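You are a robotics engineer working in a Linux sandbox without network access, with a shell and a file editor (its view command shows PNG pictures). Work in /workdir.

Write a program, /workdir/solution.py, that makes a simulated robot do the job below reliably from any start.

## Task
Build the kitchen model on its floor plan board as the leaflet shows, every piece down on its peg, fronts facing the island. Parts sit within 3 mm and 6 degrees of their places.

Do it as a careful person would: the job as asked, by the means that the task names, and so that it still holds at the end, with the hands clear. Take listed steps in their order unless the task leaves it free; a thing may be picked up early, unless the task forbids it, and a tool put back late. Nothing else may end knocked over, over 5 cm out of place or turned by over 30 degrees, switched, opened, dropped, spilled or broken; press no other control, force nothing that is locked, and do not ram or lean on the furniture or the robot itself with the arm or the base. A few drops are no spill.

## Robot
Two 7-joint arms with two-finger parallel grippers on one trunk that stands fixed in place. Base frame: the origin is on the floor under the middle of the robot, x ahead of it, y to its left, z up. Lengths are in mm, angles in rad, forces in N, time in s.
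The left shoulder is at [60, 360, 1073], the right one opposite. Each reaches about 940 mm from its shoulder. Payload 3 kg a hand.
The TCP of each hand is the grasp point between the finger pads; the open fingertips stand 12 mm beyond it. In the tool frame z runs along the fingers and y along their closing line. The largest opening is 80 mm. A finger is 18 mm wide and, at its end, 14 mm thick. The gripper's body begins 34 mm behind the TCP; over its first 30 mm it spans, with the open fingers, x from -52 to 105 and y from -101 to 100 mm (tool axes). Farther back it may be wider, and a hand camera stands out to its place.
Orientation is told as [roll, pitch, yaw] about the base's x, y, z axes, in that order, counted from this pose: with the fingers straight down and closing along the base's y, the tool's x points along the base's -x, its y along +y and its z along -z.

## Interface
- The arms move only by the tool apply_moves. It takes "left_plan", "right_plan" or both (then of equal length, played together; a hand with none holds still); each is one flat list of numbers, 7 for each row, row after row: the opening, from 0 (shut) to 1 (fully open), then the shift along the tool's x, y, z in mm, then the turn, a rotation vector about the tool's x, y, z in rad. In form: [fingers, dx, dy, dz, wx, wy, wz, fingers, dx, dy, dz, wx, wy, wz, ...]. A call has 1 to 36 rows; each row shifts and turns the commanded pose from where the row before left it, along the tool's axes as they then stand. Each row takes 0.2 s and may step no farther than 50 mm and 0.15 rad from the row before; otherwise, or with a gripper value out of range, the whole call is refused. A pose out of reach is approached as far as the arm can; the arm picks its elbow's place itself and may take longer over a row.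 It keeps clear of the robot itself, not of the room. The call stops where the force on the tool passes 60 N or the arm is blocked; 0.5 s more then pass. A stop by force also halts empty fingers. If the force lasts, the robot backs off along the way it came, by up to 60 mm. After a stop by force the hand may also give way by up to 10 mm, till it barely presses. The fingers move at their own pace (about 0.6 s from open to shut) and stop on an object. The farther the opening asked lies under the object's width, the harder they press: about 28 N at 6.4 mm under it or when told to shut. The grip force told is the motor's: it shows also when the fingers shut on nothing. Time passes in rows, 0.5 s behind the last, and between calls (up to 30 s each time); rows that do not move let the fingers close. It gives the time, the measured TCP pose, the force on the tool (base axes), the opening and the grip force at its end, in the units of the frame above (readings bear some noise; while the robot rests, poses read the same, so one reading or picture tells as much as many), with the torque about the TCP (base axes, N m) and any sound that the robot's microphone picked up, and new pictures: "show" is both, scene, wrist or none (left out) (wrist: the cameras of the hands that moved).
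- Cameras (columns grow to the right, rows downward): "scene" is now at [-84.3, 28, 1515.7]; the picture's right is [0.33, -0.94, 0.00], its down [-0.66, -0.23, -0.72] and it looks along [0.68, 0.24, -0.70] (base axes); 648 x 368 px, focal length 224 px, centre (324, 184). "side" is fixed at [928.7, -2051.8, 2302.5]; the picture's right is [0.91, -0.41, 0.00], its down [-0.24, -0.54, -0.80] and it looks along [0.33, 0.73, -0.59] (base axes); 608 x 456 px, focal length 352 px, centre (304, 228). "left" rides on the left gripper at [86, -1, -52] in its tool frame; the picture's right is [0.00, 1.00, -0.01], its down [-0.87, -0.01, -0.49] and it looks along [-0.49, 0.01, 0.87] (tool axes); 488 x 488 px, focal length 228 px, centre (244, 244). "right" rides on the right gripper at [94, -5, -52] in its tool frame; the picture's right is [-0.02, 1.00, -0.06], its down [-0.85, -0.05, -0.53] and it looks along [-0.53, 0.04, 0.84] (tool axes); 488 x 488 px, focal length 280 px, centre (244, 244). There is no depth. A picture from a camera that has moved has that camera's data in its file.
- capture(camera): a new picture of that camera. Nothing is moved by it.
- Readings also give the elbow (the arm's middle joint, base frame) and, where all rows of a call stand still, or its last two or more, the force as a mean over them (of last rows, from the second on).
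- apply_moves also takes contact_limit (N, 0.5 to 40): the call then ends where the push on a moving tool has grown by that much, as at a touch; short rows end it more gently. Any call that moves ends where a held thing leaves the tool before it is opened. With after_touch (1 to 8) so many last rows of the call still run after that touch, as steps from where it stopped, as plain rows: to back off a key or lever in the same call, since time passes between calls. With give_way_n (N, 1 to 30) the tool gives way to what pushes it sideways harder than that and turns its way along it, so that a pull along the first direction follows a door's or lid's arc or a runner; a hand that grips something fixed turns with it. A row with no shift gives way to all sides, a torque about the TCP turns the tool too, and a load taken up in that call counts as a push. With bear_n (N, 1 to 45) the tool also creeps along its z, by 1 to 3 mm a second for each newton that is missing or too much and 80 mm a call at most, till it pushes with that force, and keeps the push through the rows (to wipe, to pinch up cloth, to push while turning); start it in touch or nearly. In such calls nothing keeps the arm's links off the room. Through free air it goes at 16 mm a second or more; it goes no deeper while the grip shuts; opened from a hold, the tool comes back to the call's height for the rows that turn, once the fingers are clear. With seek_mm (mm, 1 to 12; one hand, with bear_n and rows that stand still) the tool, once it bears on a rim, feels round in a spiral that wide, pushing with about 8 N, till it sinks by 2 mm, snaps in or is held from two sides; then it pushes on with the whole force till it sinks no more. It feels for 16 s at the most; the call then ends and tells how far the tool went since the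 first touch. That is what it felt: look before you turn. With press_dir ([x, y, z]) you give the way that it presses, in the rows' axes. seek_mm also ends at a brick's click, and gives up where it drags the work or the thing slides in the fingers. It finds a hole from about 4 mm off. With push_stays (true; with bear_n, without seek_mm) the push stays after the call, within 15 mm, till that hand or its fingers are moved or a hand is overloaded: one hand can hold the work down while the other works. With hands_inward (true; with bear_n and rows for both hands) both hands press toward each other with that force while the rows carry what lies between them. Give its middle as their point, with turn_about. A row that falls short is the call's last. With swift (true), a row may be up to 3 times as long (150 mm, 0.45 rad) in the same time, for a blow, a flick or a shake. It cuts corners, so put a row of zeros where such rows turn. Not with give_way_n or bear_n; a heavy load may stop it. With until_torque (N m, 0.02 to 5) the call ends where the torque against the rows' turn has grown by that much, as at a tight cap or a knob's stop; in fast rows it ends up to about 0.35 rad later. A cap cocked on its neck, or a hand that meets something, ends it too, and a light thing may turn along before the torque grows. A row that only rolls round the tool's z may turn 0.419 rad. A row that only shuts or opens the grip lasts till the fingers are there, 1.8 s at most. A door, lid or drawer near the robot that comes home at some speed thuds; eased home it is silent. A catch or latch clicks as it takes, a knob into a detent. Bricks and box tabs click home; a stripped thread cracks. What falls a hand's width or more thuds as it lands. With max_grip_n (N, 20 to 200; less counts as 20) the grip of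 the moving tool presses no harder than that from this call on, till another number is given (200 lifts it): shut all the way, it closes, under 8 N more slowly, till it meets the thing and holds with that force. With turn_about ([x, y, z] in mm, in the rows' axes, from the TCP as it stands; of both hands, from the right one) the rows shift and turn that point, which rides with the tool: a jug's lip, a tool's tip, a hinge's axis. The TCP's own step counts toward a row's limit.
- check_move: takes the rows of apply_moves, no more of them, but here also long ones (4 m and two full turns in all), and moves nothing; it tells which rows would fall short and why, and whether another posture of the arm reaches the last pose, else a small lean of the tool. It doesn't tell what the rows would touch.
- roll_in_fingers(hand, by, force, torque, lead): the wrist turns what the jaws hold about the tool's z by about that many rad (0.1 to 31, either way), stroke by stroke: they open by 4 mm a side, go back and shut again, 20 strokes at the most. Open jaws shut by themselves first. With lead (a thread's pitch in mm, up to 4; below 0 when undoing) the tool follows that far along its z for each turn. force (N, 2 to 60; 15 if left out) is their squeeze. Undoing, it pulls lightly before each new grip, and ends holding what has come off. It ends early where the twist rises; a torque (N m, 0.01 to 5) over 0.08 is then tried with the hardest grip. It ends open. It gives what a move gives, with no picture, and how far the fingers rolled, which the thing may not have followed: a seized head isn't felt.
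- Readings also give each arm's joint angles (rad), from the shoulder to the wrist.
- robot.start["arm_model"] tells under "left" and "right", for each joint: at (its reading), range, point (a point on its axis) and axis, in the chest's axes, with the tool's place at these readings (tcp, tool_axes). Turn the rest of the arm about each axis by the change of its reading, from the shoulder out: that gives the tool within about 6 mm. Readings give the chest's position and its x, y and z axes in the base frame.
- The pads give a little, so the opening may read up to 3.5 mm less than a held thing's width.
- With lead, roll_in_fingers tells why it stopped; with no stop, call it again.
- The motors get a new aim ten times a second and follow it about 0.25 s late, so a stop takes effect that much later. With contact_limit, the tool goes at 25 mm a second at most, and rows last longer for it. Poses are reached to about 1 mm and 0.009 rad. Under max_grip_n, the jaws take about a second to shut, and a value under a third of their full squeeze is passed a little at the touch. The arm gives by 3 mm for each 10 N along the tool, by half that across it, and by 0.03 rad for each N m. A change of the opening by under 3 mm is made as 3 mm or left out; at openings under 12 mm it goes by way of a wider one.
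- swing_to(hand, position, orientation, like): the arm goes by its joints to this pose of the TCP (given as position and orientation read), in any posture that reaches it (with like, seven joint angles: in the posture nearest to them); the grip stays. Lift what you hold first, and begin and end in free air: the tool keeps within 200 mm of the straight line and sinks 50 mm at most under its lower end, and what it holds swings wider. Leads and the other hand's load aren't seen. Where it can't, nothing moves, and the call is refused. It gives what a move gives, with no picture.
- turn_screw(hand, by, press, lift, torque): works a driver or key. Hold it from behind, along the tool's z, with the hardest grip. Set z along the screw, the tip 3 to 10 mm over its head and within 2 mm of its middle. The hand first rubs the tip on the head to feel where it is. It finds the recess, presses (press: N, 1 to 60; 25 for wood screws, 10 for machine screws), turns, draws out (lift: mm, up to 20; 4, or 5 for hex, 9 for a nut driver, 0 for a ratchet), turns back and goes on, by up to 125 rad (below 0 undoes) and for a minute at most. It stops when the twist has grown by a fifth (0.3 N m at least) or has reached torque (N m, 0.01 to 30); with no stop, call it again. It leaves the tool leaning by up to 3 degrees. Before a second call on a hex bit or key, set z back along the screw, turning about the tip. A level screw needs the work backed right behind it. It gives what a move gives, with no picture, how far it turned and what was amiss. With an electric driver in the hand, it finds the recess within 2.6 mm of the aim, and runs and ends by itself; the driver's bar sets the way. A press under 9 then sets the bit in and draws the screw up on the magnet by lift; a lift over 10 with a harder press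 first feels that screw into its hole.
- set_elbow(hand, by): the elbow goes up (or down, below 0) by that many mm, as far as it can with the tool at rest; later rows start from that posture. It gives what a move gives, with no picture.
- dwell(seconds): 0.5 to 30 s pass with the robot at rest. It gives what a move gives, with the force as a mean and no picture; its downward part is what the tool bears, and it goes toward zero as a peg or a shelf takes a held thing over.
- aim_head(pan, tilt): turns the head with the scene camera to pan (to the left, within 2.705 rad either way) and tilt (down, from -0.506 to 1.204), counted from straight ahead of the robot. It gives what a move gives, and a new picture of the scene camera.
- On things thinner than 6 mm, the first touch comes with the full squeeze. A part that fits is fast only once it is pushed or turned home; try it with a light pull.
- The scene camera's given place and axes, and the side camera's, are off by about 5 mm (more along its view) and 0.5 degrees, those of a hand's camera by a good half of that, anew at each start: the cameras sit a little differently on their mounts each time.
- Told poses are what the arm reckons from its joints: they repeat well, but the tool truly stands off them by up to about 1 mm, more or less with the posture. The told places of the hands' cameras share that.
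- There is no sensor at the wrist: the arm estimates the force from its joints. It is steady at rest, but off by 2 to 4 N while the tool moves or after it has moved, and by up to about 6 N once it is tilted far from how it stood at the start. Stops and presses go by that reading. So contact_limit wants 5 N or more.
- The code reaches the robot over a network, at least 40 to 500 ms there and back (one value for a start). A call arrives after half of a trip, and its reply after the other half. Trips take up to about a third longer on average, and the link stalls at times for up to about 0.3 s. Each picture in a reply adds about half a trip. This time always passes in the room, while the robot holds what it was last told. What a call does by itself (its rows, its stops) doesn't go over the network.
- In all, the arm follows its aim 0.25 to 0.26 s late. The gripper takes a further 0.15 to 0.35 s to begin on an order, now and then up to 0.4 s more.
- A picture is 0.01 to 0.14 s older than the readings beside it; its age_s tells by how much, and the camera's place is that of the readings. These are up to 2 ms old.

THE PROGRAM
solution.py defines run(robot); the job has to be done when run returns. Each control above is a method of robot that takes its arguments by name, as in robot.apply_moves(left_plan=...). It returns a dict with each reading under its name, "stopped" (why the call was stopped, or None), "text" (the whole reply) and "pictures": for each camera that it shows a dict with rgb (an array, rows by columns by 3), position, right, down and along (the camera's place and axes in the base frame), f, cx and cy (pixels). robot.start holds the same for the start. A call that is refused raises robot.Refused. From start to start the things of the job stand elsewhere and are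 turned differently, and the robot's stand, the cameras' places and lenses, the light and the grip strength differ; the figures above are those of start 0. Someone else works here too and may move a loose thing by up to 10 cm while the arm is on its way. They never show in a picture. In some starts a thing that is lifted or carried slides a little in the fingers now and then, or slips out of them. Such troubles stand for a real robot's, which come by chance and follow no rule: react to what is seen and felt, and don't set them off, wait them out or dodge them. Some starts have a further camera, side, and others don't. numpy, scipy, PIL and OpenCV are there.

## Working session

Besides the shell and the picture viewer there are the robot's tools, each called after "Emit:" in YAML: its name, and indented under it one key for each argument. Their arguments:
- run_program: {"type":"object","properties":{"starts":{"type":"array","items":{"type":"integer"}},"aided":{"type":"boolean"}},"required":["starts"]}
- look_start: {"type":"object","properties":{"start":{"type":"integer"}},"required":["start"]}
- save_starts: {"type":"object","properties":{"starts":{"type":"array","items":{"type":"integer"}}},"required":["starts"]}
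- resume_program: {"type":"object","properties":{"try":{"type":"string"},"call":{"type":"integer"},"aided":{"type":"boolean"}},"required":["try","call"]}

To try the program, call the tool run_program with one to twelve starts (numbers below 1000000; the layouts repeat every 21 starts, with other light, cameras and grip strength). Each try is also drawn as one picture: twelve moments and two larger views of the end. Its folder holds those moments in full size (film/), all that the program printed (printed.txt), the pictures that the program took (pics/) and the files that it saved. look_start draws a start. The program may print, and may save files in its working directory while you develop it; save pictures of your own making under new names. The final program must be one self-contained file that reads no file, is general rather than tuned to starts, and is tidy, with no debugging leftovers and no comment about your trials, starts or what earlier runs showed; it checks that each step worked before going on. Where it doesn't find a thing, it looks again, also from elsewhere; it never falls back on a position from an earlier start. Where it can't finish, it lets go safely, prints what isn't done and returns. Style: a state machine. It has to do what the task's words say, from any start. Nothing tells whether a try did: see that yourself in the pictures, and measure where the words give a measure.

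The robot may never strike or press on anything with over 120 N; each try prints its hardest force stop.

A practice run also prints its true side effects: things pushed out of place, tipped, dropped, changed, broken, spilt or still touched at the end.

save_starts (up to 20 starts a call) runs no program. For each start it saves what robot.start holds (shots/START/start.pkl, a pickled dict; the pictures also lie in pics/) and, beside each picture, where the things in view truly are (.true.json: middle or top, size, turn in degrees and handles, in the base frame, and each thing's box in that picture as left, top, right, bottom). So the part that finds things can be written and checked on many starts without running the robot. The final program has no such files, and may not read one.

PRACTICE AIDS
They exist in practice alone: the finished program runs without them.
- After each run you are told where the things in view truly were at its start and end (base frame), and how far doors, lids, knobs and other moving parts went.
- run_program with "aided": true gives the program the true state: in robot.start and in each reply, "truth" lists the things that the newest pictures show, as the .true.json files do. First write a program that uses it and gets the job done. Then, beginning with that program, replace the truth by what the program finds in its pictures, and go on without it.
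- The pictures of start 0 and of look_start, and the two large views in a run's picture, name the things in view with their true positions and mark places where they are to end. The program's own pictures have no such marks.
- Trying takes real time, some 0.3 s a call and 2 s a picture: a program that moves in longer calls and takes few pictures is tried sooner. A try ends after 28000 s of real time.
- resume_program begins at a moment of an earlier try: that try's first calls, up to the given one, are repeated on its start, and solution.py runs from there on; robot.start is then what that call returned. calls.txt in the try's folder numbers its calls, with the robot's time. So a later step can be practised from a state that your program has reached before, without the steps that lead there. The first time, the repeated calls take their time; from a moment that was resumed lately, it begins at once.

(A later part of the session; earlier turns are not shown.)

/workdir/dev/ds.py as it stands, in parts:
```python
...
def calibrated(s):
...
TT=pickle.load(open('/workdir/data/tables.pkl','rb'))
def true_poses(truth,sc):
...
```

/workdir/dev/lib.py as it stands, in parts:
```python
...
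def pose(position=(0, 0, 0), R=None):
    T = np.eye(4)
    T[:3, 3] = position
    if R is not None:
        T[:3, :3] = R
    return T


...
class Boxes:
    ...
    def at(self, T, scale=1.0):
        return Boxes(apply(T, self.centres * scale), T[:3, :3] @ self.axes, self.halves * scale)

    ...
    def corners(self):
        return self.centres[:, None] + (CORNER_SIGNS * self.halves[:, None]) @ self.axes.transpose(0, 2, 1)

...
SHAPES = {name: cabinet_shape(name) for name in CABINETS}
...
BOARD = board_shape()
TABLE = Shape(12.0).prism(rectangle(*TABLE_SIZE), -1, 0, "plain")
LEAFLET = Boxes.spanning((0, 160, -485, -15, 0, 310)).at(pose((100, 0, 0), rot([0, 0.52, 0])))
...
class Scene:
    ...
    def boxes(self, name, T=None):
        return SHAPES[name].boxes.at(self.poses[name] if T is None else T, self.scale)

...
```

```bash
cd /workdir/dev && cat src/40_arm.py src/50_grips.py src/60_scene.py src/70_job.py
```

```text
# ---------------------------------------------------------------- arms

UPPER_ARM, FOREARM, WRIST_OFFSET, HAND_LENGTH = 326.6, 392.8, 88.0, 207.0
SPAN = (222.0, 714.0)           # shoulder to wrist, folded and stretched
TWIST = 2.72                    # usable turn of the last joint to either side of its middle
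FULL_GAP = 80.0
DETOURS = ((0, 0), (15, 0), (30, 0), (50, 0), (70, 0), (95, 0), (120, 0), (145, 0), (30, 90), (80, 90), (140, 90),
           (80, 180), (140, 180), (220, 0), (220, 120), (320, 0), (400, 100))     # up, and back towards the robot
LINK_RADIUS, LINK_MARGIN = 58.0, 14.0


class Trouble(Exception):
    """A step didn't go as planned."""


class NoWay(Trouble):
    """The arm can't get to a pose."""


class Arm:
    """One arm: its readings, its commanded pose, its reach and the room that it takes."""

    def __init__(self, robot, hand):
        self.robot, self.hand = robot, hand
        self.side = 1.0 if hand == "left" else -1.0
        self.model = {key: np.array(value) for key, value in robot.start["arm_model"][hand].items()}
        self.chest = pose(robot.start["chest position"])
        self.shoulder = apply(self.chest, self.model["point"][0])
        self.read(robot.start)
        self.aim, self.opening = self.tool, min(self.gap, FULL_GAP)
        self.mount = np.zeros(6)
        self.lens = inv(self.tool) @ Shot(self.picture(), self.mount, self.tool, Boxes()).told

    def read(self, reply):
        R = Rotation.from_euler("xyz", reply[self.hand + "_orientation"]).as_matrix() @ FINGERS_DOWN
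        self.tool = pose(reply[self.hand + "_position"], R)
        self.gap = reply[self.hand + "_finger_gap"]
        self.force = np.array(reply[self.hand + "_wrist_force"])
        self.joints = np.array(reply[self.hand + "_joint angles"])
        self.reply = reply  #DEV
        self.stopped, self.text = reply["stopped"], reply["text"]

    def picture(self):
        return self.robot.capture(camera=self.hand)["pictures"][self.hand]

    def shoot(self):
        return Shot(self.picture(), self.mount, self.tool, hand_boxes(self.gap)[:5].grown(2.5).at(self.tool))

    def preview(self, tool, like):
        """A shot without a picture of its own, to tell what the camera would see from that tool pose."""
        camera = tool @ self.lens
        picture = dict(rgb=like.rgb, position=camera[:3, 3], right=camera[:3, 0], down=camera[:3, 1],
                       along=camera[:3, 2], f=like.f, cx=like.centre[0], cy=like.centre[1])
        return Shot(picture, self.mount, tool, hand_boxes(FULL_GAP)[:5].grown(2.5).at(tool))

    def follow(self, waypoints, pace=45.0, turn=0.14, opening=None, rest=1, **options):
        """Moves through the waypoints at that pace per row; tells whether the move ran without a stop."""
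        if opening is not None:
            self.opening = float(np.clip(opening, 0, FULL_GAP))
        steps, at = [], self.aim
        for target in waypoints:
            distance, angle = apart(at, target)
            count = int(np.ceil(max(distance / pace, angle / turn) - 1e-4))
            steps += [between(at, target, (i + 1) / count) for i in range(count)]
            at = target
        steps += [at] * max(rest, not steps)
        for first in range(0, len(steps), 36):
            rows, passed = [], [self.aim] + steps[first:first + 36]
            for step in steps[first:first + 36]:
                change = inv(self.aim) @ step
                rows += [self.opening / FULL_GAP, *change[:3, 3], *rotvec(change[:3, :3])]
                self.aim = step
            self.read(self.robot.apply_moves(**{self.hand + "_plan": [float(v) for v in rows]}, **options))
            distance, angle = apart(self.aim, self.tool)
            if self.stopped or distance > 8 or angle > 0.08:
                self.aim = nearest_on(passed, self.tool) if "row's line" in str(self.stopped) else self.tool
                return False
        return True

    def wrist(self, tools):
        """Where the hand hangs from the wrist, and the way from there to the wrist's middle."""
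        along = tools[..., :3, 2]
        root = tools[..., :3, 3] - HAND_LENGTH * along
        back = self.shoulder - root
        return root, unit(back - along * np.sum(back * along, -1, keepdims=True))

    def span(self, tools):
        root, way = self.wrist(tools)
        return np.linalg.norm(root + WRIST_OFFSET * way - self.shoulder, axis=-1)

    def lean_and_heading(self, tools):
        """Splits orientations into a lean off the plumb line and a heading within the last joint's range."""
        along, across = tools[..., :3, 2], tools[..., :3, 0]
        level = -across[..., :2] - along[..., :2] * (across[..., 2:] / np.maximum(1 - along[..., 2:], 1e-6))
        middle = self.easy_heading(tools)
        heading = middle + wrap(np.arctan2(level[..., 1], level[..., 0]) - middle)
        return unit(np.cross(-UP, along)) * np.arccos(np.clip(-along[..., 2:], -1, 1)), heading

    def easy_heading(self, tools):
        out = tools[..., :3, 3] - HAND_LENGTH * tools[..., :3, 2] - self.shoulder
        return np.arctan2(out[..., 1], out[..., 0]) - self.side * np.pi / 4

    def twist(self, tools):
        return np.abs(self.lean_and_heading(tools)[1] - self.easy_heading(tools))

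    def reaches(self, tools, spare=0.0):
        span = self.span(tools)
        return (span > SPAN[0] + spare) & (span < SPAN[1] - spare) & (self.twist(tools) < TWIST)

    def within_reach(self, tool):
        """The pose, shifted level towards or away from the shoulder as far as the arm needs."""
        for _ in range(4):
            span = self.span(tool)
            excess = span - np.clip(span, SPAN[0] + 1, SPAN[1] - 1)
            if abs(excess) < 0.2:
                break
            tool = shifted(tool, -excess * unit((self.wrist(tool)[0] - self.shoulder) * [1, 1, 0]))
        return tool

    def chain(self, joints):
        """The tool pose at these joint angles, the Jacobian (m, rad), and each joint's axis and point."""
        R, shift, axes, points = np.eye(3), self.chest[:3, 3], np.zeros((7, 3)), np.zeros((7, 3))
        for i, turn in enumerate(joints - self.model["at"]):
            axes[i], points[i] = R @ self.model["axis"][i], R @ self.model["point"][i] + shift
            step = rot(axes[i] * turn)
            R, shift = step @ R, step @ (shift - points[i]) + points[i]
        tool = pose(R @ self.model["tcp"] + shift, R @ self.model["tool_axes"].T)
        return tool, np.vstack([np.cross(axes, tool[:3, 3] - points).T / 1000, axes.T]), axes, points

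    def solve(self, joints, target):
        """The nearest joint angles that put the tool at a pose close by, or None."""
        low, high = self.model["range"].T
        free = np.ones(7)
        for _ in range(8):
            tool, slopes, _, _ = self.chain(joints)
            turn = cv2.Rodrigues(target[:3, :3] @ tool[:3, :3].T)[0].ravel()
            error = np.concatenate([(target[:3, 3] - tool[:3, 3]) / 1000, turn])
            if np.abs(error).max() < 4e-4:
                return joints
            slopes = slopes * free
            wanted = joints + slopes.T @ np.linalg.solve(slopes @ slopes.T + 1e-5 * np.eye(6), error)
            joints = np.clip(wanted, low + 0.01, high - 0.01)
            free *= joints == wanted
        return None

    def link_room(self, joints, obstacles):
        """How far the arm's links, taken as balls, stay from the obstacles."""
        _, _, axes, points = self.chain(joints)
        elbow, wrist = points[3], points[4]
        forearm = axes[4] * np.sign(axes[4] @ (elbow - wrist))
        balls = np.array([points[2], elbow + 45 * axes[3], elbow - 45 * axes[3], wrist + 320 * forearm,
                          wrist + 220 * forearm, wrist + 110 * forearm - self.side * 60 * axes[5],
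                          wrist - self.side * 72 * axes[5], wrist])
        return obstacles.distances(balls).min() - LINK_RADIUS

    def swivel(self, joints):
        """How far the elbow stands beside the upright plane through shoulder and wrist."""
        points = self.chain(joints)[3]
        return (points[3] - points[0]) @ unit(np.cross(UP, points[4] - points[0]))

    def postures(self, joints, obstacles):
        """This posture, then those that the elbow can swing to while the tool rests, the most upright first."""
        if abs(self.swivel(joints)) < 110:
            yield joints
        tool, found = self.chain(joints)[0], [joints]
        need = min(LINK_MARGIN, self.link_room(joints, obstacles) - 3)
        for sense in (-1, 1):
            q, way = joints, sense * np.linalg.svd(self.chain(joints)[1])[2][-1]
            for _ in range(10):
                idle = np.linalg.svd(self.chain(q)[1])[2][-1]
                way = idle * np.sign(idle @ way)
                q = self.solve(np.clip(q + 0.25 * way, *self.model["range"].T), tool)
                if q is None or self.link_room(q, obstacles) < need or abs(q[2]) > max(1.5, abs(joints[2])):
                    break
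                found.append(q)
        yield from sorted(found, key=lambda q: abs(self.swivel(q)) + 40 * abs(q[2]) + 30 * abs(q[4])
                          - 1.5 * min(self.link_room(q, obstacles), 70))

    def track(self, joints, way, obstacles):
        """The postures in which the arm would follow the way, as far as it reaches and stays clear."""
        need, passed = min(LINK_MARGIN, self.link_room(joints, obstacles) - 1), []
        for tool in way:
            joints = self.solve(joints, tool)
            if joints is None or self.link_room(joints, obstacles) < need:
                break
            passed.append(joints)
        return passed

    def legs(self, joints, way, obstacles, beyond=()):
        """Splits a way into legs (posture to start in, poses, last posture) that keep the links clear, or None.

        The poses beyond its end have to be open to the arm without a further change of posture.
        """
        legs = []
        while len(legs) < 5:
            best = (joints, [])
            for posture in self.postures(joints, obstacles):
                passed = self.track(posture, [*way, *beyond], obstacles)
                if len(passed) == len(way) + len(beyond):
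                    return legs + [(posture, way, passed[-1])]
                best = max(best, (posture, passed), key=lambda option: len(option[1]))
            count = min(len(best[1]) - 1, len(way))
            if count < 1:
                break
            joints = best[1][count - 1]
            legs.append((best[0], way[:count], joints))
            way = way[count:]
        return None

    def take_posture(self, joints):
        """Swings the elbow in small steps, so that the tool stays where it is."""
        start = self.joints
        count = int(np.ceil(np.abs(joints - start).max() / 0.4 - 0.15))
        orientation = Rotation.from_matrix(self.aim[:3, :3] @ FINGERS_DOWN).as_euler("xyz")
        for i in range(count):
            like = start + (joints - start) * (i + 1) / count
            self.read(self.robot.swing_to(hand=self.hand, position=self.aim[:3, 3].tolist(),
                                          orientation=orientation.tolist(), like=like.tolist()))
            log("swing", self.hand, like, self.joints, apart(self.aim, self.tool), self.text.split("\n")[0])  #DEV

    def travel(self, goal, body, obstacles, beyond=(), pace=45.0):
        """Goes to the goal by a clear way, ready for the poses beyond it."""
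        way = self.route(self.aim, goal, body, obstacles)
        legs = way and self.legs(self.joints, way, obstacles, beyond)
        if not legs:
            log("no way", way is None, self.aim[:3, 3], goal[:3, 3], self.joints)  #DEV
            raise NoWay(f"the {self.hand} arm has no clear way")
        for posture, poses, _ in legs:
            self.take_posture(posture)
            if poses and not self.confirms(poses):
                raise NoWay(f"the {self.hand} arm doesn't reach")
            if poses and not self.follow(poses, pace):
                raise Trouble(f"the {self.hand} arm was stopped on its way: {self.stopped}")

    def confirms(self, waypoints):
        """Asks the robot whether it can follow the waypoints from where it stands."""
        keep = np.unique(np.linspace(0, len(waypoints) - 1, min(36, len(waypoints))).round().astype(int))
        rows, at = [], self.aim
        for i in keep:
            change = inv(at) @ waypoints[i]
            rows += [self.opening / FULL_GAP, *change[:3, 3], *rotvec(change[:3, :3])]
            at = waypoints[i]
        try:
            return "fall short" not in self.robot.check_move(**{self.hand + "_plan": [float(v) for v in rows]})["text"]
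        except self.robot.Refused:
            return False

    def body(self, gap):
        """The hand with its camera and bracket, in the tool frame."""
        camera = Boxes.spanning((-14, 14, -14, 14, -27, 1)).at(self.lens)
        bracket = Boxes.spanning((30, self.lens[0, 3], -12, 12, -100, self.lens[2, 3] - 16))
        return hand_boxes(gap) + camera + bracket

    def wrist_boxes(self, tools):
        root, way = self.wrist(tools)
        frames = tools.copy()
        frames[:, :3] = np.stack([way, np.cross(tools[:, :3, 2], way), tools[:, :3, 2], root], -1)
        return Boxes.spanning((30, 150, 56 * self.side, -120 * self.side, -70, 55)).at_each(frames)

    def sweep(self, start, goal, step=30.0):
        """Poses from start to goal that turn the hand the way round that its last joint allows."""
        (lean0, heading0), (lean1, heading1) = self.lean_and_heading(start), self.lean_and_heading(goal)
        travel = goal[:3, 3] - start[:3, 3]
        turn = np.hypot(heading1 - heading0, np.linalg.norm(lean1 - lean0))
        count = max(1, int(np.ceil(max(np.linalg.norm(travel) / step, turn / 0.125))))
        return [pose(start[:3, 3] + k * travel,
                     rot(lean0 + k * (lean1 - lean0)) @ rot_z(heading0 + k * (heading1 - heading0)) @ FINGERS_DOWN)
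                for k in np.arange(1, count + 1) / count]

    def clearances(self, tools, body, obstacles, far=24.0):
        """How far the hand, with what it holds, and the wrist stay from the obstacles at each pose."""
        hand = body.at_each(tools).gaps(obstacles, far).reshape(len(tools), len(body) * len(obstacles))
        return np.hstack([hand, self.wrist_boxes(tools).gaps(obstacles, far)]).min(1, initial=far)

    def route(self, start, goal, body, obstacles, margin=14.0):
        """The lowest way from start to goal that keeps the body clear, or None."""
        ends = np.array([start, goal])
        rooms = self.clearances(ends, body, obstacles)
        floor = max(start[2, 3], goal[2, 3])
        for rise, pull in DETOURS:
            corners = [shifted(end, (floor + rise - end[2, 3]) * UP) for end in ends]
            if pull:
                corners[1:1] = [shifted(corner, pull * unit([-1, -0.5 * self.side, 0])) for corner in corners]
            corners = [start] + [self.within_reach(corner) for corner in corners] + [goal]
            way = [self.within_reach(tool) for a, b in zip(corners, corners[1:])
                   if max(apart(a, b)) > 0.01 for tool in self.sweep(a, b, 42.0)][:-1] + [goal]
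            tools = np.array(way + [between(a, b, 0.5) for a, b in zip([start] + way, way)])
            away = np.linalg.norm(tools[:, None, :3, 3] - ends[:, :3, 3], axis=2)
            aside = (np.linalg.norm(tools[:, None, :2, 3] - ends[:, :2, 3], axis=2)
                     + 70 * np.linalg.norm(tools[:, None, :3, :3] - ends[:, :3, :3], axis=(2, 3)))
            need = np.minimum(margin, (rooms - 1.5 + 0.4 * aside + 0.2 * np.maximum(away - 130, 0)).min(1))
            if np.all(self.clearances(tools, body, obstacles, margin) >= need):
                return way
        return None

    def viewpoints(self, point, turns, distances, body, obstacles):
        """Clear poses with one of these orientations from which the camera has the point in its picture."""
        rays = unit([[u, v, 1] for u in (-0.35, 0, 0.35) for v in (-0.45, -0.15, 0.12)]) @ self.lens[:3, :3].T
        tools = np.array([pose(point - R @ (distance * ray + self.lens[:3, 3]), R)
                          for R in turns for distance in distances for ray in rays])
        tools = tools[self.reaches(tools, 8) & (tools[:, 0, 3] > 250)]
        return tools[self.clearances(tools, body, obstacles) > 18]


# ---------------------------------------------------------------- grips

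PAD = np.array([[x, z] for x in np.linspace(-8, 8, 7) for z in np.linspace(-5.5, 11.5, 18)])
FLIP = pose(R=rot_z(np.pi))


def grip_zones(name):
    """Pairs of opposite faces to hold a piece by: closing axis, span of the part between them, and a cost."""
    if name in CABINETS:
        half, height = CABINETS[name][0] / 2, CABINETS[name][1]
        return [(axis, (-half, half, -DEPTH / 2, DEPTH / 2, 0, height), 0) for axis in range(3)]
    if name in STOOLS:
        return [(0, (-10, 10, -5, 5, 31, 38), 0), (0, (-9.5, 9.5, -5, 5, 0, 7), 2), (2, (-7, 7, -7, 7, 0, 38), 1)]
    return {"wall": [(1, (-49, 49, -22, 8, 68, TALL), 0), (1, (-49, 49, -8, 8, 0, 64), 0.3)],
            "island": [(1, (-38, 38, -22, 22, 0, 43), 0), (0, (27.5, 38, -11, 11, 36.5, 43), 1)],
            "slab": [(0, (-17.5, 17.5, 8.5, 20.5, 10.5, 15), 0.5), (1, (-9, 9, 8.5, 20.5, 10.5, 15), 1),
                     (1, (-9, 9, -28.5, 28.5, 1, 12), 0), (2, (-26, 26, -9, 6, 0, 10.5), 1)],
            "hob": [(axis, (-25, 25, -12, 12, 0, 9), 0) for axis in range(3)],
            "bowl": [(0, (-9, 9, -5, 5, 3, 15), 0), (2, (-6, 6, -6, 6, 0, 15), 1)]}[name]


def zone_grips(axis, span):
    """Tool poses in the piece's frame that put the pads on a zone, and the share of the pad that bears."""
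    plane = [i for i in range(3) if i != axis]
    low, high = span[plane].T
    spots = [[(a + b) / 2] + [end + way * inset for inset in (8, 20) if b - a > 2 * inset + 9
                              for end, way in ((a, 1), (b, -1))] for a, b in zip(low, high)]
    for angle, spot in itertools.product(np.radians(np.arange(0, 360, 15)), itertools.product(*spots)):
        along = np.zeros(3)
        along[plane] = np.cos(angle), np.sin(angle)
        R = np.array([np.cross(np.eye(3)[axis], along), np.eye(3)[axis], along]).T
        sideways, ahead = R[plane, 0], R[plane, 2]
        room = np.where(ahead > 0, high - spot, spot - low) - 9 * np.abs(sideways) - 1.0
        limits = (np.abs(ahead) > 0.6) & ((high - low > 12) | (np.abs(ahead) >= np.abs(ahead).max()))
        tcp = span.mean(1)
        tcp[plane] = spot + ahead * (min(9, *(room[limits] / np.abs(ahead[limits]))) - 12)
        pad = tcp[plane] + PAD @ [sideways, ahead]
        yield pose(tcp, R), np.all((pad > low) & (pad < high), 1).mean()


class Grips:
    """The ways to hold one piece."""

    def __init__(self, name, scale):
        self.shape = SHAPES[name]
        self.boxes, self.middle = self.shape.boxes.at(np.eye(4), scale), self.shape.middle * scale
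        turns = turns_alike(name)
        self.alike = np.array([pose(R=rot_z(2 * np.pi * i / turns)) for i in range(turns)])
        rows = []
        for axis, span, cost in grip_zones(name):
            span = np.reshape(span, (3, 2)) * scale
            width = np.ptp(span[axis])
            if width < FULL_GAP - 12:
                poses, bearing = map(np.array, zip(*zone_grips(axis, span)))
                rows += [(T @ turn, width, cost + 1.5 * (1 - share / bearing.max())) for turn in (np.eye(4), FLIP)
                         for T, share in zip(poses, bearing) if share > 0.45 * bearing.max()]
        self.poses, self.widths, self.costs = map(np.array, zip(*rows))
        self.fitting = {}

    def fit(self, arm):
        """Which grips leave the hand's body clear of the piece itself."""
        if arm.hand not in self.fitting:
            fits = np.zeros(len(self.poses), bool)
            for width in set(self.widths):
                pick, body = self.widths == width, arm.body(width + 6)
                gaps = body.at_each(self.poses[pick]).gaps(self.boxes, 4.0).min(1).reshape(-1, len(body))
                fits[pick] = (gaps[:, :4].min(1) > 0.3) & (gaps[:, 4:].min(1) > 3)
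            self.fitting[arm.hand] = fits
        return self.fitting[arm.hand]

    def rate(self, arm, T, obstacles, floor, among=True):
        """The cost of each grip on the piece at T (infinite where the arm can't), and the tool pose for it."""
        tools = T @ self.alike[:, None] @ self.poses
        lean = np.arccos(np.clip(-tools[..., 2, 2], -1, 1))
        usable = self.fit(arm) & among & (lean < 1.1) & (np.abs(tools[..., 2, 1]) < 0.72) & arm.reaches(tools)
        usable &= arm.reaches(shifted(tools, 50 * UP))
        costs = np.full(usable.shape, np.inf)
        for width in set(self.widths[usable.any(0)]):
            pick = usable & (self.widths == width)
            chosen, body = tools[pick], arm.body(width + 7)
            hands = body.at_each(chosen)
            gaps = hands.gaps(obstacles, 14.0).min(1, initial=14.0).reshape(-1, len(body))
            heights = (hands.centres[:, 2] - hands.extents()[:, 2] - floor).reshape(-1, len(body))
            fingers, rest = gaps[:, :4].min(1), np.minimum(gaps, heights)[:, 4:].min(1)
            rest = np.minimum(rest, arm.wrist_boxes(chosen).gaps(obstacles, 14.0).min(1, initial=14.0))
            lever = np.cross(apply(T, self.middle) - chosen[:, :3, 3], UP)
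            span = arm.span(chosen)
            cost = (2.0 * lean[pick] + np.abs(np.sum(lever * chosen[:, :3, 1], 1)) / 15
                    + np.maximum(0, 8 - fingers) / 5 + (14 - rest) / 8 + 0.12 * arm.twist(chosen) ** 2
                    + np.maximum(0, 20 - np.minimum(span - SPAN[0], SPAN[1] - span)) / 20)
            costs[pick] = np.where((fingers > 0.8) & (rest > 3.5) & (heights.min(1) > 0.5), cost, np.inf)
        best = costs.argmin(0), np.arange(len(self.poses))
        return costs[best] + self.costs, tools[best]


# ---------------------------------------------------------------- what is where

class Scene:
    """The table, the board and the pieces, as last seen."""

    def __init__(self, table, board, scale):
        self.table, self.board, self.scale = table, board, scale
        self.poses = {}

    @property
    def floor(self):
        return self.board[2, 3]

    def seat(self, name):
        return self.board @ pose(SEATS[name][:3, 3] * self.scale, SEATS[name][:3, :3])

    def boxes(self, name, T=None):
        return SHAPES[name].boxes.at(self.poses[name] if T is None else T, self.scale)

    def pieces(self, *without):
        return Boxes.union(self.boxes(name) for name in self.poses if name not in without)

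    def things(self, *without):
        """All that stands on or around the table."""
        return ROOM.at(self.table) + BOARD.boxes.at(self.board, self.scale) + self.pieces(*without)

    def top(self, height=0.0):
        """The table top, with a layer of that height on it."""
        x, y = np.array(TABLE_SIZE) / 2
        return Boxes.spanning((-x, x, -y, y, -40, height)).at(shifted(self.table, (self.floor - self.table[2, 3]) * UP))


# ---------------------------------------------------------------- the job

class Job:
    def __init__(self, robot):
        self.robot = robot
        self.arms = [Arm(robot, hand) for hand in HANDS]
        self.mounts = [arm.mount for arm in self.arms]
        self.scene, self.shots, self.surveyed = None, [], False

    def other(self, arm):
        return self.arms[arm is self.arms[0]]

    def headroom(self):
        """What an empty hand keeps clear of when it only looks: anything that a piece could fill."""
        return self.scene.things() + self.scene.top(TALL * self.scene.scale)

    def park(self, arm):
        home = pose((300, arm.side * 340, 1330), FINGERS_DOWN)
        if apart(arm.aim, home)[0] > 5:
            arm.travel(home, arm.body(arm.opening), self.scene.things() + self.scene.top())

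    def overview(self):
        for arm in self.arms:
            arm.follow([shifted(arm.aim, (1140 - arm.aim[2, 3]) * UP), pose((380, arm.side * 330, 1140), FINGERS_DOWN)],
                       opening=FULL_GAP)
        for arm, views in zip(self.arms, (((380, 330, 0, 0.15), (520, 330, -0.7, 0)),
                                          ((380, -100, 0, 0.15), (560, -120, 0.7, 0)))):
            for x, y, heading, lean in views:
                arm.follow(arm.sweep(arm.aim, pose((x, y, 1140), rot_z(heading) @ rot([0, lean, 0]) @ FINGERS_DOWN), 45))
                self.shots.append(arm.shoot())
        merit, board, scale = find_board(self.shots)
        table = guess_table(self.shots, board)
        table, _ = fit_pose(self.shots, TABLE, table, 1, LEAFLET.at(table), [20, 20, 0, 0, 0, 0.05], (6, 4, 3))
        self.scene = Scene(table, board, scale)
        log("overview", merit, six(board), scale, six(table))  #DEV

    def calibrate(self):
        scene, close = self.scene, []
        for arm in self.arms[::-1]:
            self.park(self.other(arm))
            body, out = arm.body(FULL_GAP), scene.board[:3, 3] - arm.shoulder
            azimuth = np.arctan2(out[1], out[0])
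            for heading, pitch, roll in ((0, 0, 0), (0, -0.55, 0), (1.3, -0.45, 0), (0, 0, 0.45), (0, 0.25, -0.4),
                                         (-1.4, -0.45, 0), (-2.8, -0.35, 0)):
                turns = [rot_z(azimuth) @ rot([roll * arm.side, pitch - more, 0]) @ rot_z(heading * arm.side)
                         @ FINGERS_DOWN for more in (0, 0.2, 0.4)]
                views = arm.viewpoints(scene.board[:3, 3], turns, (270, 310, 360, 420), body, self.headroom())
                for view in views[:2]:
                    try:
                        arm.travel(view, body, self.headroom())
                    except NoWay as trouble:
                        log(trouble)  #DEV
                        continue
                    close.append(arm.shoot())
                    break
                log("cal", arm.hand, heading, pitch, roll, len(views), arm.joints)  #DEV
        scene.board, scene.scale = fit_board(close, scene.board, scene.scale, Boxes(), (8, 6, 4))
        self.shots += close
        scene.board, scene.scale = fit_board(self.shots, scene.board, scene.scale, Boxes(), (5, 4, 3, 2, 1.5, 1.5),
                                             self.mounts)
        log("calibrated", agreement(close, BOARD, scene.board, scene.scale), six(scene.board), scene.scale, self.mounts)  #DEV
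```

```bash
cd /workdir/dev && cat ds.py expbase.py exp2.py collect.py t3.py t6.py viz.py mos.py build.sh
```

```text
from lib import *
import pickle
def load(s):
    return pickle.load(open(f'/workdir/data/{s}.pkl','rb'))
SS=[*range(1,11),*range(12,22)]
def calibrated(s):
    d=load(s)
    mounts={h:np.zeros(6) for h in HANDS}
    shots=[Shot(l['pic'],mounts[l['h']],l['tool'],hand_boxes(80)[:5].grown(2.5).at(l['tool'])) for l in d['log']]
    import os
    f=f'/workdir/data/cal{s}.pkl'
    if os.path.exists(f):
        B,sc,m=pickle.load(open(f,'rb'))
        for h in HANDS: mounts[h][:]=m[h]
    else:
        t=d['truth']['floor plan board']
        B,sc=fit_board(shots,tpose(t),t['size'][0]/270,Boxes(),(4,3,2,1.5,1.5),list(mounts.values()))
        dz=t['foot_top_z'][0]-B[2,3];B=shifted(B,dz*UP)
        for h in HANDS:
            sh=[x for x,l in zip(shots,d['log']) if l['h']==h][-1]
            mounts[h][:3]+=sh.told[:3,:3].T@UP*dz
        pickle.dump((B,sc,mounts),open(f,'wb'))
    d.update(shots=shots,board=B,scale=sc,mounts=mounts)
    return d
def crop(shot,c,half,size=240):
    """virtual camera looking at c, upright"""
    e=shot.eye;z=unit(c-e);x=unit(np.cross(z,UP));y=np.cross(z,x)
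    u=(np.arange(size)+.5-size/2)/(size/2)*half
    P=c+u[None,:,None]*x+u[:,None,None]*y
    px=shot.project(P).astype(np.float32)
    return cv2.remap(shot.rgb,px,None,cv2.INTER_CUBIC)
NAMES={"corner block":"corner","narrow cabinet block":"narrow cabinet","drawer block":"drawers","dishwasher block":"dishwasher","sink block":"sink","wide cabinet block":"wide cabinet","microwave block":"microwave","fridge block":"fridge","oven block":"oven","pantry block":"pantry","cupboard wall block":"wall","island block":"island","model island slab":"slab","hob block":"hob","model bowl piece":"bowl","model stool piece":"stool","peg rest":"rest","floor plan board":"board"}
def tpose(t): return pose((t['centre'][0],t['centre'][1],t['foot_top_z'][0]),rot_z(np.radians(t['yaw'])))
def tbox(t):
    w,dd,h=t['size']; return Boxes.spanning((-w/2,w/2,-dd/2,dd/2,0,h)).at(tpose(t))
class Rb:
    def __init__(s,d): s.start=d['start'];s.d=d
    def capture(s,camera): return dict(pictures={camera:s.pic(camera)})
    def pic(s,h):
        l=[l for l in s.d['log'] if l['h']==h][0]
        R = Rotation.from_euler("xyz", s.start[h + "_orientation"]).as_matrix() @ FINGERS_DOWN
        T=pose(s.start[h+'_position'],R)@inv(l['tool']);p=dict(l['pic'])
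        p['position']=apply(T,p['position'])
        for k in('right','down','along'):p[k]=T[:3,:3]@p[k]
        return p
TT=pickle.load(open('/workdir/data/tables.pkl','rb'))
def true_poses(truth,sc):
    P={};st=list(STOOLS)
    for t in truth:
        n=NAMES.get(t['name'])
        if n is None or t['tilt']>5: continue
        T=tpose(t)
        if n=='wall': T=T@pose((0,7*sc,0))
        if n=='stool':
            if not st: continue
            n=st.pop()
        P[n]=T
    return P
def reshot(d):
    s=Shot.__new__(Shot);s.__dict__.update(d);s._channels={};s._likeness={};s.white=np.percentile(s.rgb[::8, ::8], 60, axis=(0, 1));b=Boxes();b.__dict__.update(d['blockers']);s.blockers=b;return s
def runlog(name):
    d=pickle.load(open(f'/workdir/runs/{name}/log.pkl','rb'));d['shots']=[(t,reshot(s)) for t,s in d['shots']];return d
NAMES={"corner block":"corner","narrow cabinet block":"narrow cabinet","drawer block":"drawers","dishwasher block":"dishwasher","sink block":"sink","wide cabinet block":"wide cabinet","microwave block":"microwave","fridge block":"fridge","oven block":"oven","pantry block":"pantry","cupboard wall block":"wall","island block":"island","model island slab":"slab","hob block":"hob","model bowl piece":"bowl","model stool piece":"stool","peg rest":"rest","floor plan board":"board"}
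def tpose(t): return pose((t['centre'][0],t['centre'][1],t['foot_top_z'][0]),rot_z(np.radians(t['yaw'])))
class Spy:
    def __init__(s,r): s.r=r;s.T={};s.pics=[];s.stools=[];s.note(r.start)
    def note(s,rep):
        for t in rep.get('truth',[]):
            n=NAMES.get(t['name'])
            if n=='stool':
                k=[i for i,c in enumerate(s.stools) if np.linalg.norm(np.array(c)-t['centre'])<25]
                if not k and len(s.stools)<2: s.stools.append(t['centre']);k=[len(s.stools)-1]
                n=STOOLS[k[0]] if k else 'stool3'
            if n: s.T[n]=t
    def __getattr__(s,k):
        v=getattr(s.r,k)
        if k in('start','Refused'): return v
        def f(**kw):
            rep=v(**kw);s.note(rep);return rep
        return f
    def show(s,n): t=s.T.get(n);return t and (n,t['centre'],t['yaw'],t['tilt'],t['foot_top_z']).__repr__()
SAVED=[]
def snap(arm,tag):
    sh=arm.shoot();SAVED.append((tag,sh));return sh
def dump(j):
    for _,sh in SAVED: sh._channels={}
    f=lambda sh:dict(rgb=sh.rgb,told=sh.told,f=sh.f,centre=sh.centre,mount=sh.mount,tool=sh.tool,blockers=sh.blockers.__dict__)
    pickle.dump(dict(shots=[('cal',f(s)) for s in j.shots]+[(t,f(s)) for t,s in SAVED],board=j.scene.board,scale=j.scene.scale,table=j.scene.table),open('log.pkl','wb'))
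def setup(robot):
    LOG[0]=open('log.txt','w')
    spy=Spy(robot);j=Job(spy);j.overview();j.calibrate();S=j.scene
    log(spy.show('board'),spy.T['board']['size'])
    for n,t in spy.T.items():
        if n in SHAPES: S.poses[n]=tpose(t)@pose((0,7*S.scale*(n=='wall'),0))
    return spy,j,S
def first(a): return a.text.split('\n')[0][:150]
def pick(spy,j,n,seat=None):
    S=j.scene;G=Grips(n,S.scale);ob=S.things(n);best=None
    seat=S.seat(n) if seat is None else seat
    for a in j.arms:
        F,tf=G.rate(a,seat,ob,S.floor);K,tk=G.rate(a,S.poses[n],ob,S.floor);i=np.argmin(F+K)
        if best is None or (F+K)[i]<best[0]: best=((F+K)[i],a,i,tk[i],tf[i])
    c,a,i,tk,tf=best;g=G.poses[i];w=G.widths[i]
    log('pick',n,c,a.hand,six(g),w)
    if not np.isfinite(c): return None
    j.park(j.other(a));a.follow([],opening=w+14,rest=3)
    a.travel(shifted(tk,45*UP),a.body(w+14),S.things()+S.top(),[tk])
    sh=snap(a,n+' over');T0=tk@inv(g);T0[2,3]=S.floor
    T,_=fit_pose([sh],SHAPES[n],T0,S.scale,S.pieces(n),[3,3,0,0,0,.05*(len(G.alike)<3)])
    log('refit',six(inv(T0)@T),agreement([sh],SHAPES[n],T,S.scale,S.pieces(n)),spy.show(n))
    tk=T@g;a.follow([shifted(tk,30*UP),tk],contact_limit=8)
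    log('down',six(inv(tk)@a.tool),a.force,first(a))
    snap(a,n+' down')
    a.follow([],opening=0);log('closed',a.gap,w,a.force,a.reply[a.hand+'_grip_force'],first(a))
    held=inv(g)
    def inhand(tag):
        sh=snap(a,n+' '+tag)
        T,_=fit_pose([sh],SHAPES[n],a.tool@held,S.scale,Boxes(),[3,.7,3,.01,.08,.01],axes=a.tool[:3,:3])
        log(tag,six(inv(a.tool)@T@g),agreement([sh],SHAPES[n],T,S.scale),spy.show(n));return sh,T
    inhand('gripped')
    a.follow([shifted(a.aim,25*UP)],10);log(first(a));inhand('lifted')
    return a,g,w,tf,inhand
def run(robot):
    spy,j,S=setup(robot)
    try:
        n='narrow cabinet'
        a,g,w,tf,inhand=pick(spy,j,n)
        a.travel(shifted(tf,14*UP),a.body(w)+SHAPES[n].boxes.at(inv(g),S.scale),S.things(n)+S.top(),[tf],30)
        Rb=S.board[:3,:3]
        E=lambda:Rb.T@(a.tool[:3,3]-tf[:3,3])
        def rel(v,n=1,rest=0,**kw):
            v=a.tool[:3,:3].T@Rb@np.array(v,float)/n
            a.read(spy.apply_moves(**{a.hand+'_plan':[0,*map(float,v),0,0,0]*n+[0]*7*rest},**kw))
            log('rel',Rb.T@a.tool[:3,:3]@v*n,kw,'->',E(),a.force,a.reply['t'],a.stopped,[l for l in a.text.split('\n') if not l.startswith(('left_','right_','t:','chest','head'))])
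        log(E())
        for i in range(3): rel((0,0,0))
        for v in ((.5,0,0),(.5,0,0),(.5,0,0),(-.5,0,0),(-.5,0,0),(-.5,0,0),(0,.5,0),(0,.5,0),(0,.5,0),(0,-.5,0),(0,-.5,0),(0,-.5,0),(0,0,-4),(0,0,4),(0,0,-4)): rel(v)
        for o,lim in (((0,0),6),((0,2),6),((0,2),20),((3,0),20),((0,-2.5),20)):
            rel((*o,0));rel((0,0,-20),10,contact_limit=lim);log(a.reply.keys());rel((0,0,0));rel((0,0,10-E()[2]),2);rel((-o[0],-o[1],0))
        for o in ((0,2.5),(3,0),(-2.5,-2.5)):
            e=E();rel((o[0]-e[0],o[1]-e[1],8-e[2]));rel((0,0,0),rest=8,bear_n=15);rel((0,0,0),rest=3,bear_n=15,seek_mm=5);rel((0,0,10-E()[2]),2);inhand('after');log(spy.show('board'))
    finally: dump(j)
import pickle,sys,time
LEAF=Boxes.spanning((0,200,-470,-40,0,300)).at(pose((95,0,0),rot([0,.25,0])))
ROOM=Boxes.spanning((-1500,1500,480,700,-700,1500),(-310,310,-480,480,-40,0),(-200,900,-900,-540,-40,320),(370,900,-900,480,-40,320))+LEAF
def run(robot):
    sys.stdout=open('log.txt','w')
    arms={h:Arm(robot,h) for h in HANDS}
    TR={}
    shots=[]
    def snap(a,tag):
        r=robot.capture(camera=a.hand)
        for t in r['truth']: TR[t['name']+str([round(c/15) for c in t['centre']] if 'stool' in t['name'] else '')]=t
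        s=Shot(r['pictures'][a.hand],a.mount,a.tool,hand_boxes(a.gap)[:5].grown(2.5).at(a.tool))
        shots.append(s); log.append(dict(h=a.hand,pic=r['pictures'][a.hand],tool=a.tool,tag=tag,truth=r['truth']))
        print(a.hand,tag,a.tool[:3,3],a.elbow,a.stopped,a.text.split('\n')[0],[l for l in a.text.split('\n') if a.hand+'_joint' in l],a.twist(a.tool))
        return s
    log=[]
    like={}
    for a in arms.values(): a.follow([shifted(a.aim,(1140-a.aim[2,3])*UP),pose((380,a.side*330,1140),FINGERS_DOWN)])
    for a,views in ((arms['left'],((380,330,0),(520,330,-.7))),(arms['right'],((380,-100,0),(560,-120,.7)))):
        for x,y,hd in views:
            a.follow(a.sweep(a.aim,pose((x,y,1140),rot_z(hd)@rot([0,.15 if hd==0 else 0,0])@FINGERS_DOWN),45)); like[a.hand]=snap(a,'over')
    G=max((guess_board(sh,740) for sh in shots),key=lambda g:g[0])
    mounts=[a.mount for a in arms.values()]
    B,sc=fit_board(shots,G[1],G[2],Boxes(),(6,4))
    B,sc=fit_board(shots,B,sc,Boxes(),(4,3,2,1.5),mounts)
    T=guess_table(shots,B)
    T,_=fit_pose(shots,TABLE,T,1,LEAF.at(T),[20,20,0,0,0,.05],(6,4,3))
    print(B[:3,3],sc,T[:3,3],yaw_of(T),agreement(shots,TABLE,T,1,LEAF.at(T),3))
    room=ROOM.at(T)+Boxes.spanning((-310,310,-480,480,0,135)).at(T)
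    cells=level_grid((-285,-455),(310,480),57,20).reshape(-1,3)
    cells=apply(T,cells[(cells[:,0]<100)|(cells[:,1]>-40)])
    onb=np.linalg.norm(cells[:,:2]-B[:2,3],axis=1)<120
    C=[]
    for i,a in enumerate(arms.values()):
        body=a.body(80)
        for x,y,hd in itertools.product((-290,-200,-100,0,100,200),range(-400,401,100),np.arange(8)*np.pi/4):
            for z in (200,340):
                t=T@pose((x,y,z),rot_z(hd)@FINGERS_DOWN)
                if y*a.side>=-100 and t[0,3]>300 and a.reaches(t,10) and a.clearance(t,body,room)>20:
                    pv=a.preview(t,like[a.hand]); d=pv.eye-cells
                    q=pv.sees(cells,LEAF.at(T),25)*np.clip(320/np.linalg.norm(d,axis=1),0,1)**3
                    az=np.arctan2(d[:,1],d[:,0])[:,None]-np.arange(4)*np.pi/2-np.pi/4
                    w=q[:,None]*np.clip(np.cos(az)*np.minimum(1,np.hypot(d[:,0],d[:,1])/120)[:,None]/.75,0,1)
                    C.append((a,t,np.concatenate([w.ravel(),w[onb].ravel()*(i==0),w[onb].ravel()*(i==1)])))
                    break
    W=np.array([c[2] for c in C]);have=np.zeros(W.shape[1]);chosen=[]
    for k in range(22):
        g=np.maximum(W-have,0).sum(1);j=g.argmax();have=np.maximum(have,W[j]);chosen.append(C[j]);print('gain',g[j])
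    for a in arms.values():
        other=arms['left' if a.hand=='right' else 'right']
        other.follow(other.route(other.aim,pose((330,other.side*370,1300),FINGERS_DOWN),other.body(80),room))
        todo=[t for b,t,_ in chosen if b is a]
        while todo:
            t=todo.pop(int(np.argmin([len(a.sweep(a.aim,t,45)) for t in todo])))
            way=a.route(a.aim,t,a.body(80),room)
            if way is None or not a.confirms(way): print('no way',t[:3,3],way is None); continue
            if not a.follow(way): print('SHORT',apart(a.tool,t))
            snap(a,'survey')
    pickle.dump(dict(log=log,truth=TR,table=T,board=B,scale=sc,start={k:v for k,v in robot.start.items() if k!='pictures'}),open('log.pkl','wb'))
    sys.stdout.flush()
from ds import *
for s in SS:
    d=calibrated(s);sc=d['scale'];B=d['board'];arms=[Arm(Rb(d),h) for h in HANDS]
    P=true_poses(d['truth'].values(),sc);P.pop('board');out=[];t0=time.time()
    for n in ORDER:
        seat=B@pose(SEATS[n][:3,3]*sc,SEATS[n][:3,:3])
        G=Grips(n,sc)
        ob=ROOM.at(TT[s])+BOARD.boxes.at(B,sc)+Boxes.union(SHAPES[k].boxes.at(T,sc) for k,T in P.items() if k!=n)
        F=np.array([G.rate(a,seat,ob,B[2,3])[0] for a in arms])
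        if not np.isfinite(F).any(): out.append(n+':NOSEAT')
        elif n in P:
            K=np.array([G.rate(a,P[n],ob,B[2,3])[0] for a in arms])
            w=lambda X:''.join(h[0] for h,x in zip(HANDS,X) if np.isfinite(x).any())
            if not np.isfinite(K).any(): out.append(n+':NOPICK')
            elif not np.isfinite(K+F).any(): out.append(n+':'+w(K)+'>'+w(F))
        P[n]=seat
    print(s,out,round(time.time()-t0,1))
from ds import *
for s in [int(x) for x in sys.argv[1:]] or SS:
    d=calibrated(s);T=TT[s];sc=d['scale'];P=true_poses(d['truth'].values(),sc)
    shots=[sh.balance(T) for sh in d['shots'][4:]]
    S=Search(shots,T,sc,LEAFLET.at(T)+BOARD.boxes.at(d['board'],sc))
    for n in [*ORDER[:-1],'rest']:
        t=time.time();C=S.candidates(n,[np.eye(3)],d['board'][2,3],7)
        def lab(X):
            k=min(P,key=lambda k:apart(P[k],X)[0]);dd,a=apart(P[k],X)
            return '?' if dd>25 else k[:4] if k!=n else f'OK({dd:.1f},{np.degrees(a):.0f})'
        print(s,n,round(time.time()-t,1),' '.join(f'{m:.2f}:{lab(X)}' for m,X in C))
from lib import *
def draw(shot,things,k=2,im=None,blockers=Boxes()):
    if im is None: im=cv2.resize(shot.rgb,None,fx=k,fy=k,interpolation=cv2.INTER_CUBIC)
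    for t in things:
        shape,T,scale=t[:3]
        _,_,px,_=outline_in(shot,shape,T,scale,blockers)
        for u,v in (px+.5)*k-.5: cv2.circle(im,(int(round(u)),int(round(v))),1 if k>1 else 0,(0,255,0),-1)
        if len(t)>3 and len(px):
            u,v=px.mean(0)*k; cv2.putText(im,t[3],(int(u),int(v)),0,.4,(255,0,255))
    return im
import sys,numpy as np
from PIL import Image
def mos(files,out,cols=2,scale=2,rot=0):
    ims=[Image.open(f).convert('RGB') if isinstance(f,str) else Image.fromarray(f) for f in files]
    ims=[i.rotate(rot).resize((int(i.width*scale),int(i.height*scale)),Image.LANCZOS) for i in ims]
    W=max(i.width for i in ims);H=max(i.height for i in ims)
    rows=(len(ims)+cols-1)//cols
    M=Image.new('RGB',(W*cols,H*rows))
    for k,i in enumerate(ims): M.paste(i,((k%cols)*W,(k//cols)*H))
    M.save(out)
if __name__=='__main__':
    mos(sys.argv[5:],sys.argv[1],int(sys.argv[2]),float(sys.argv[3]),int(sys.argv[4]))
#!/bin/sh
cd /workdir/dev; cat src/*.py > lib.py
```

View /workdir/start0/pics/000_scene.png

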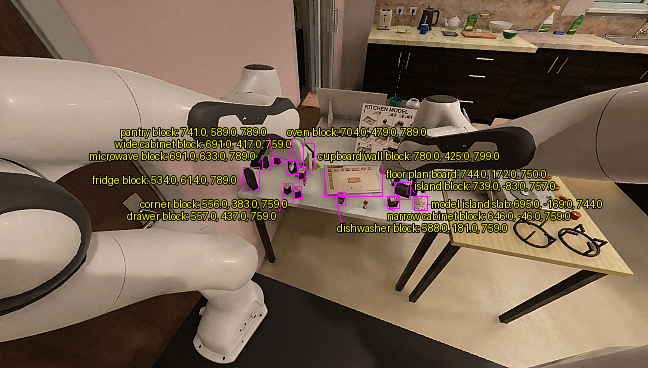

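```bash
cd /workdir/dev && cat > lay.py <<'E'
from ds import *
def top(P,table,B,sc,k=0.5,extra=()):
    im=np.full((int(760*k),int(1200*k),3),255,np.uint8)
    px=lambda p:np.int32(np.round(np.stack([(800-p[...,1])*k,(1100-p[...,0])*k],-1)))
    def bx(b,c,th=1):
        for cs in b.corners(): 
            h=cv2.convexHull(px(cs))
            cv2.polylines(im,[h],True,c,1) if th>0 else cv2.fillConvexPoly(im,h,c)
    bx(TABLE.boxes.at(table),(0,0,0));bx(LEAFLET.at(table@pose((-42,0,0))),(200,200,200));bx(BOARD.boxes.at(B,sc),(200,150,50))
    for n,T in P.items():
        if n not in SHAPES: continue
        b=SHAPES[n].boxes.at(T,sc);h=b.top()-B[2,3]
        bx(b,(255,0,0) if h>80 else (60,60,60) if h>30 else (0,160,255),-1)
        cv2.putText(im,n[:3],tuple(map(int,px(T[:3,3])+[8,-8])),0,.35,(0,0,200))
    for b,c in extra: bx(b,c)
    return im
if __name__=='__main__':
    from mos import mos
    ims=[]
    for s in [int(x) for x in sys.argv[1:]]:
        d=calibrated(s);P=true_poses(d['truth'].values(),d['scale'])
        im=top(P,TT[s],d['board'],d['scale']);cv2.putText(im,str(s),(5,20),0,.7,(0,0,0));ims.append(im)
    mos(ims,'/tmp/lay.png',3,1)
E
python3 lay.py 1 2 3 4 5 6 7 8 9 10 12 13; cp /tmp/lay.png /tmp/lay1.png; python3 lay.py 14 15 16 17 18 19 20 21; time python3 t3.py
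```

```text
1 ['corner:l>l', 'dishwasher:lr>l', 'sink:NOSEAT', 'wide cabinet:NOSEAT', 'fridge:l>lr', 'oven:lr>lr'] 1.8
2 ['narrow cabinet:NOPICK', 'drawers:NOPICK', 'slab:lr>l', 'hob:NOPICK', 'left stool:NOPICK', 'right stool:NOPICK'] 1.5
3 ['corner:NOPICK', 'narrow cabinet:l>l', 'sink:lr>l', 'oven:l>lr'] 1.7
4 ['narrow cabinet:NOPICK', 'drawers:NOPICK', 'wide cabinet:r>lr', 'fridge:lr>lr', 'slab:lr>lr'] 1.6
5 ['dishwasher:l>l', 'microwave:l>l', 'oven:l>l', 'slab:NOPICK', 'hob:lr>l'] 1.5
6 ['drawers:l>lr', 'microwave:l>lr', 'slab:lr>lr'] 2.0
7 ['narrow cabinet:l>lr', 'sink:NOPICK', 'microwave:NOPICK', 'island:NOSEAT', 'slab:l>l'] 1.6
8 ['corner:NOPICK', 'drawers:r>l', 'island:NOSEAT', 'slab:NOSEAT', 'hob:r>l'] 1.6
9 ['narrow cabinet:r>lr', 'dishwasher:lr>lr', 'fridge:l>lr', 'oven:lr>lr', 'bowl:NOPICK'] 2.2
10 ['drawers:lr>lr', 'wall:NOPICK'] 1.5
12 ['narrow cabinet:NOSEAT', 'drawers:l>lr', 'sink:lr>lr'] 2.1
13 ['corner:NOPICK', 'sink:NOSEAT', 'slab:lr>lr', 'hob:NOPICK'] 1.7
14 ['corner:NOPICK', 'narrow cabinet:r>l', 'microwave:l>l', 'oven:l>l', 'pantry:l>l', 'slab:r>l'] 1.6
15 ['narrow cabinet:NOSEAT', 'drawers:NOSEAT', 'wide cabinet:lr>lr', 'slab:lr>lr'] 2.1
16 ['narrow cabinet:l>l', 'drawers:l>lr', 'dishwasher:r>lr', 'slab:lr>lr'] 1.5
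17 [] 1.6
18 ['corner:NOPICK', 'drawers:lr>lr', 'wall:NOPICK', 'oven:l>lr', 'pantry:l>lr', 'bowl:NOPICK', 'hob:r>lr'] 1.6
19 ['corner:r>l', 'narrow cabinet:NOSEAT', 'drawers:NOPICK', 'sink:l>l', 'wide cabinet:NOSEAT', 'wall:NOPICK', 'oven:l>lr', 'pantry:l>r', 'left stool:NOPICK'] 1.5
20 ['fridge:l>lr'] 1.7
21 ['microwave:l>l', 'fridge:l>l', 'oven:l>l', 'pantry:l>l', 'island:lr>l', 'slab:NOSEAT', 'hob:NOPICK'] 1.4
real	0m34.973s
user	0m34.783s
sys	0m0.151s
```

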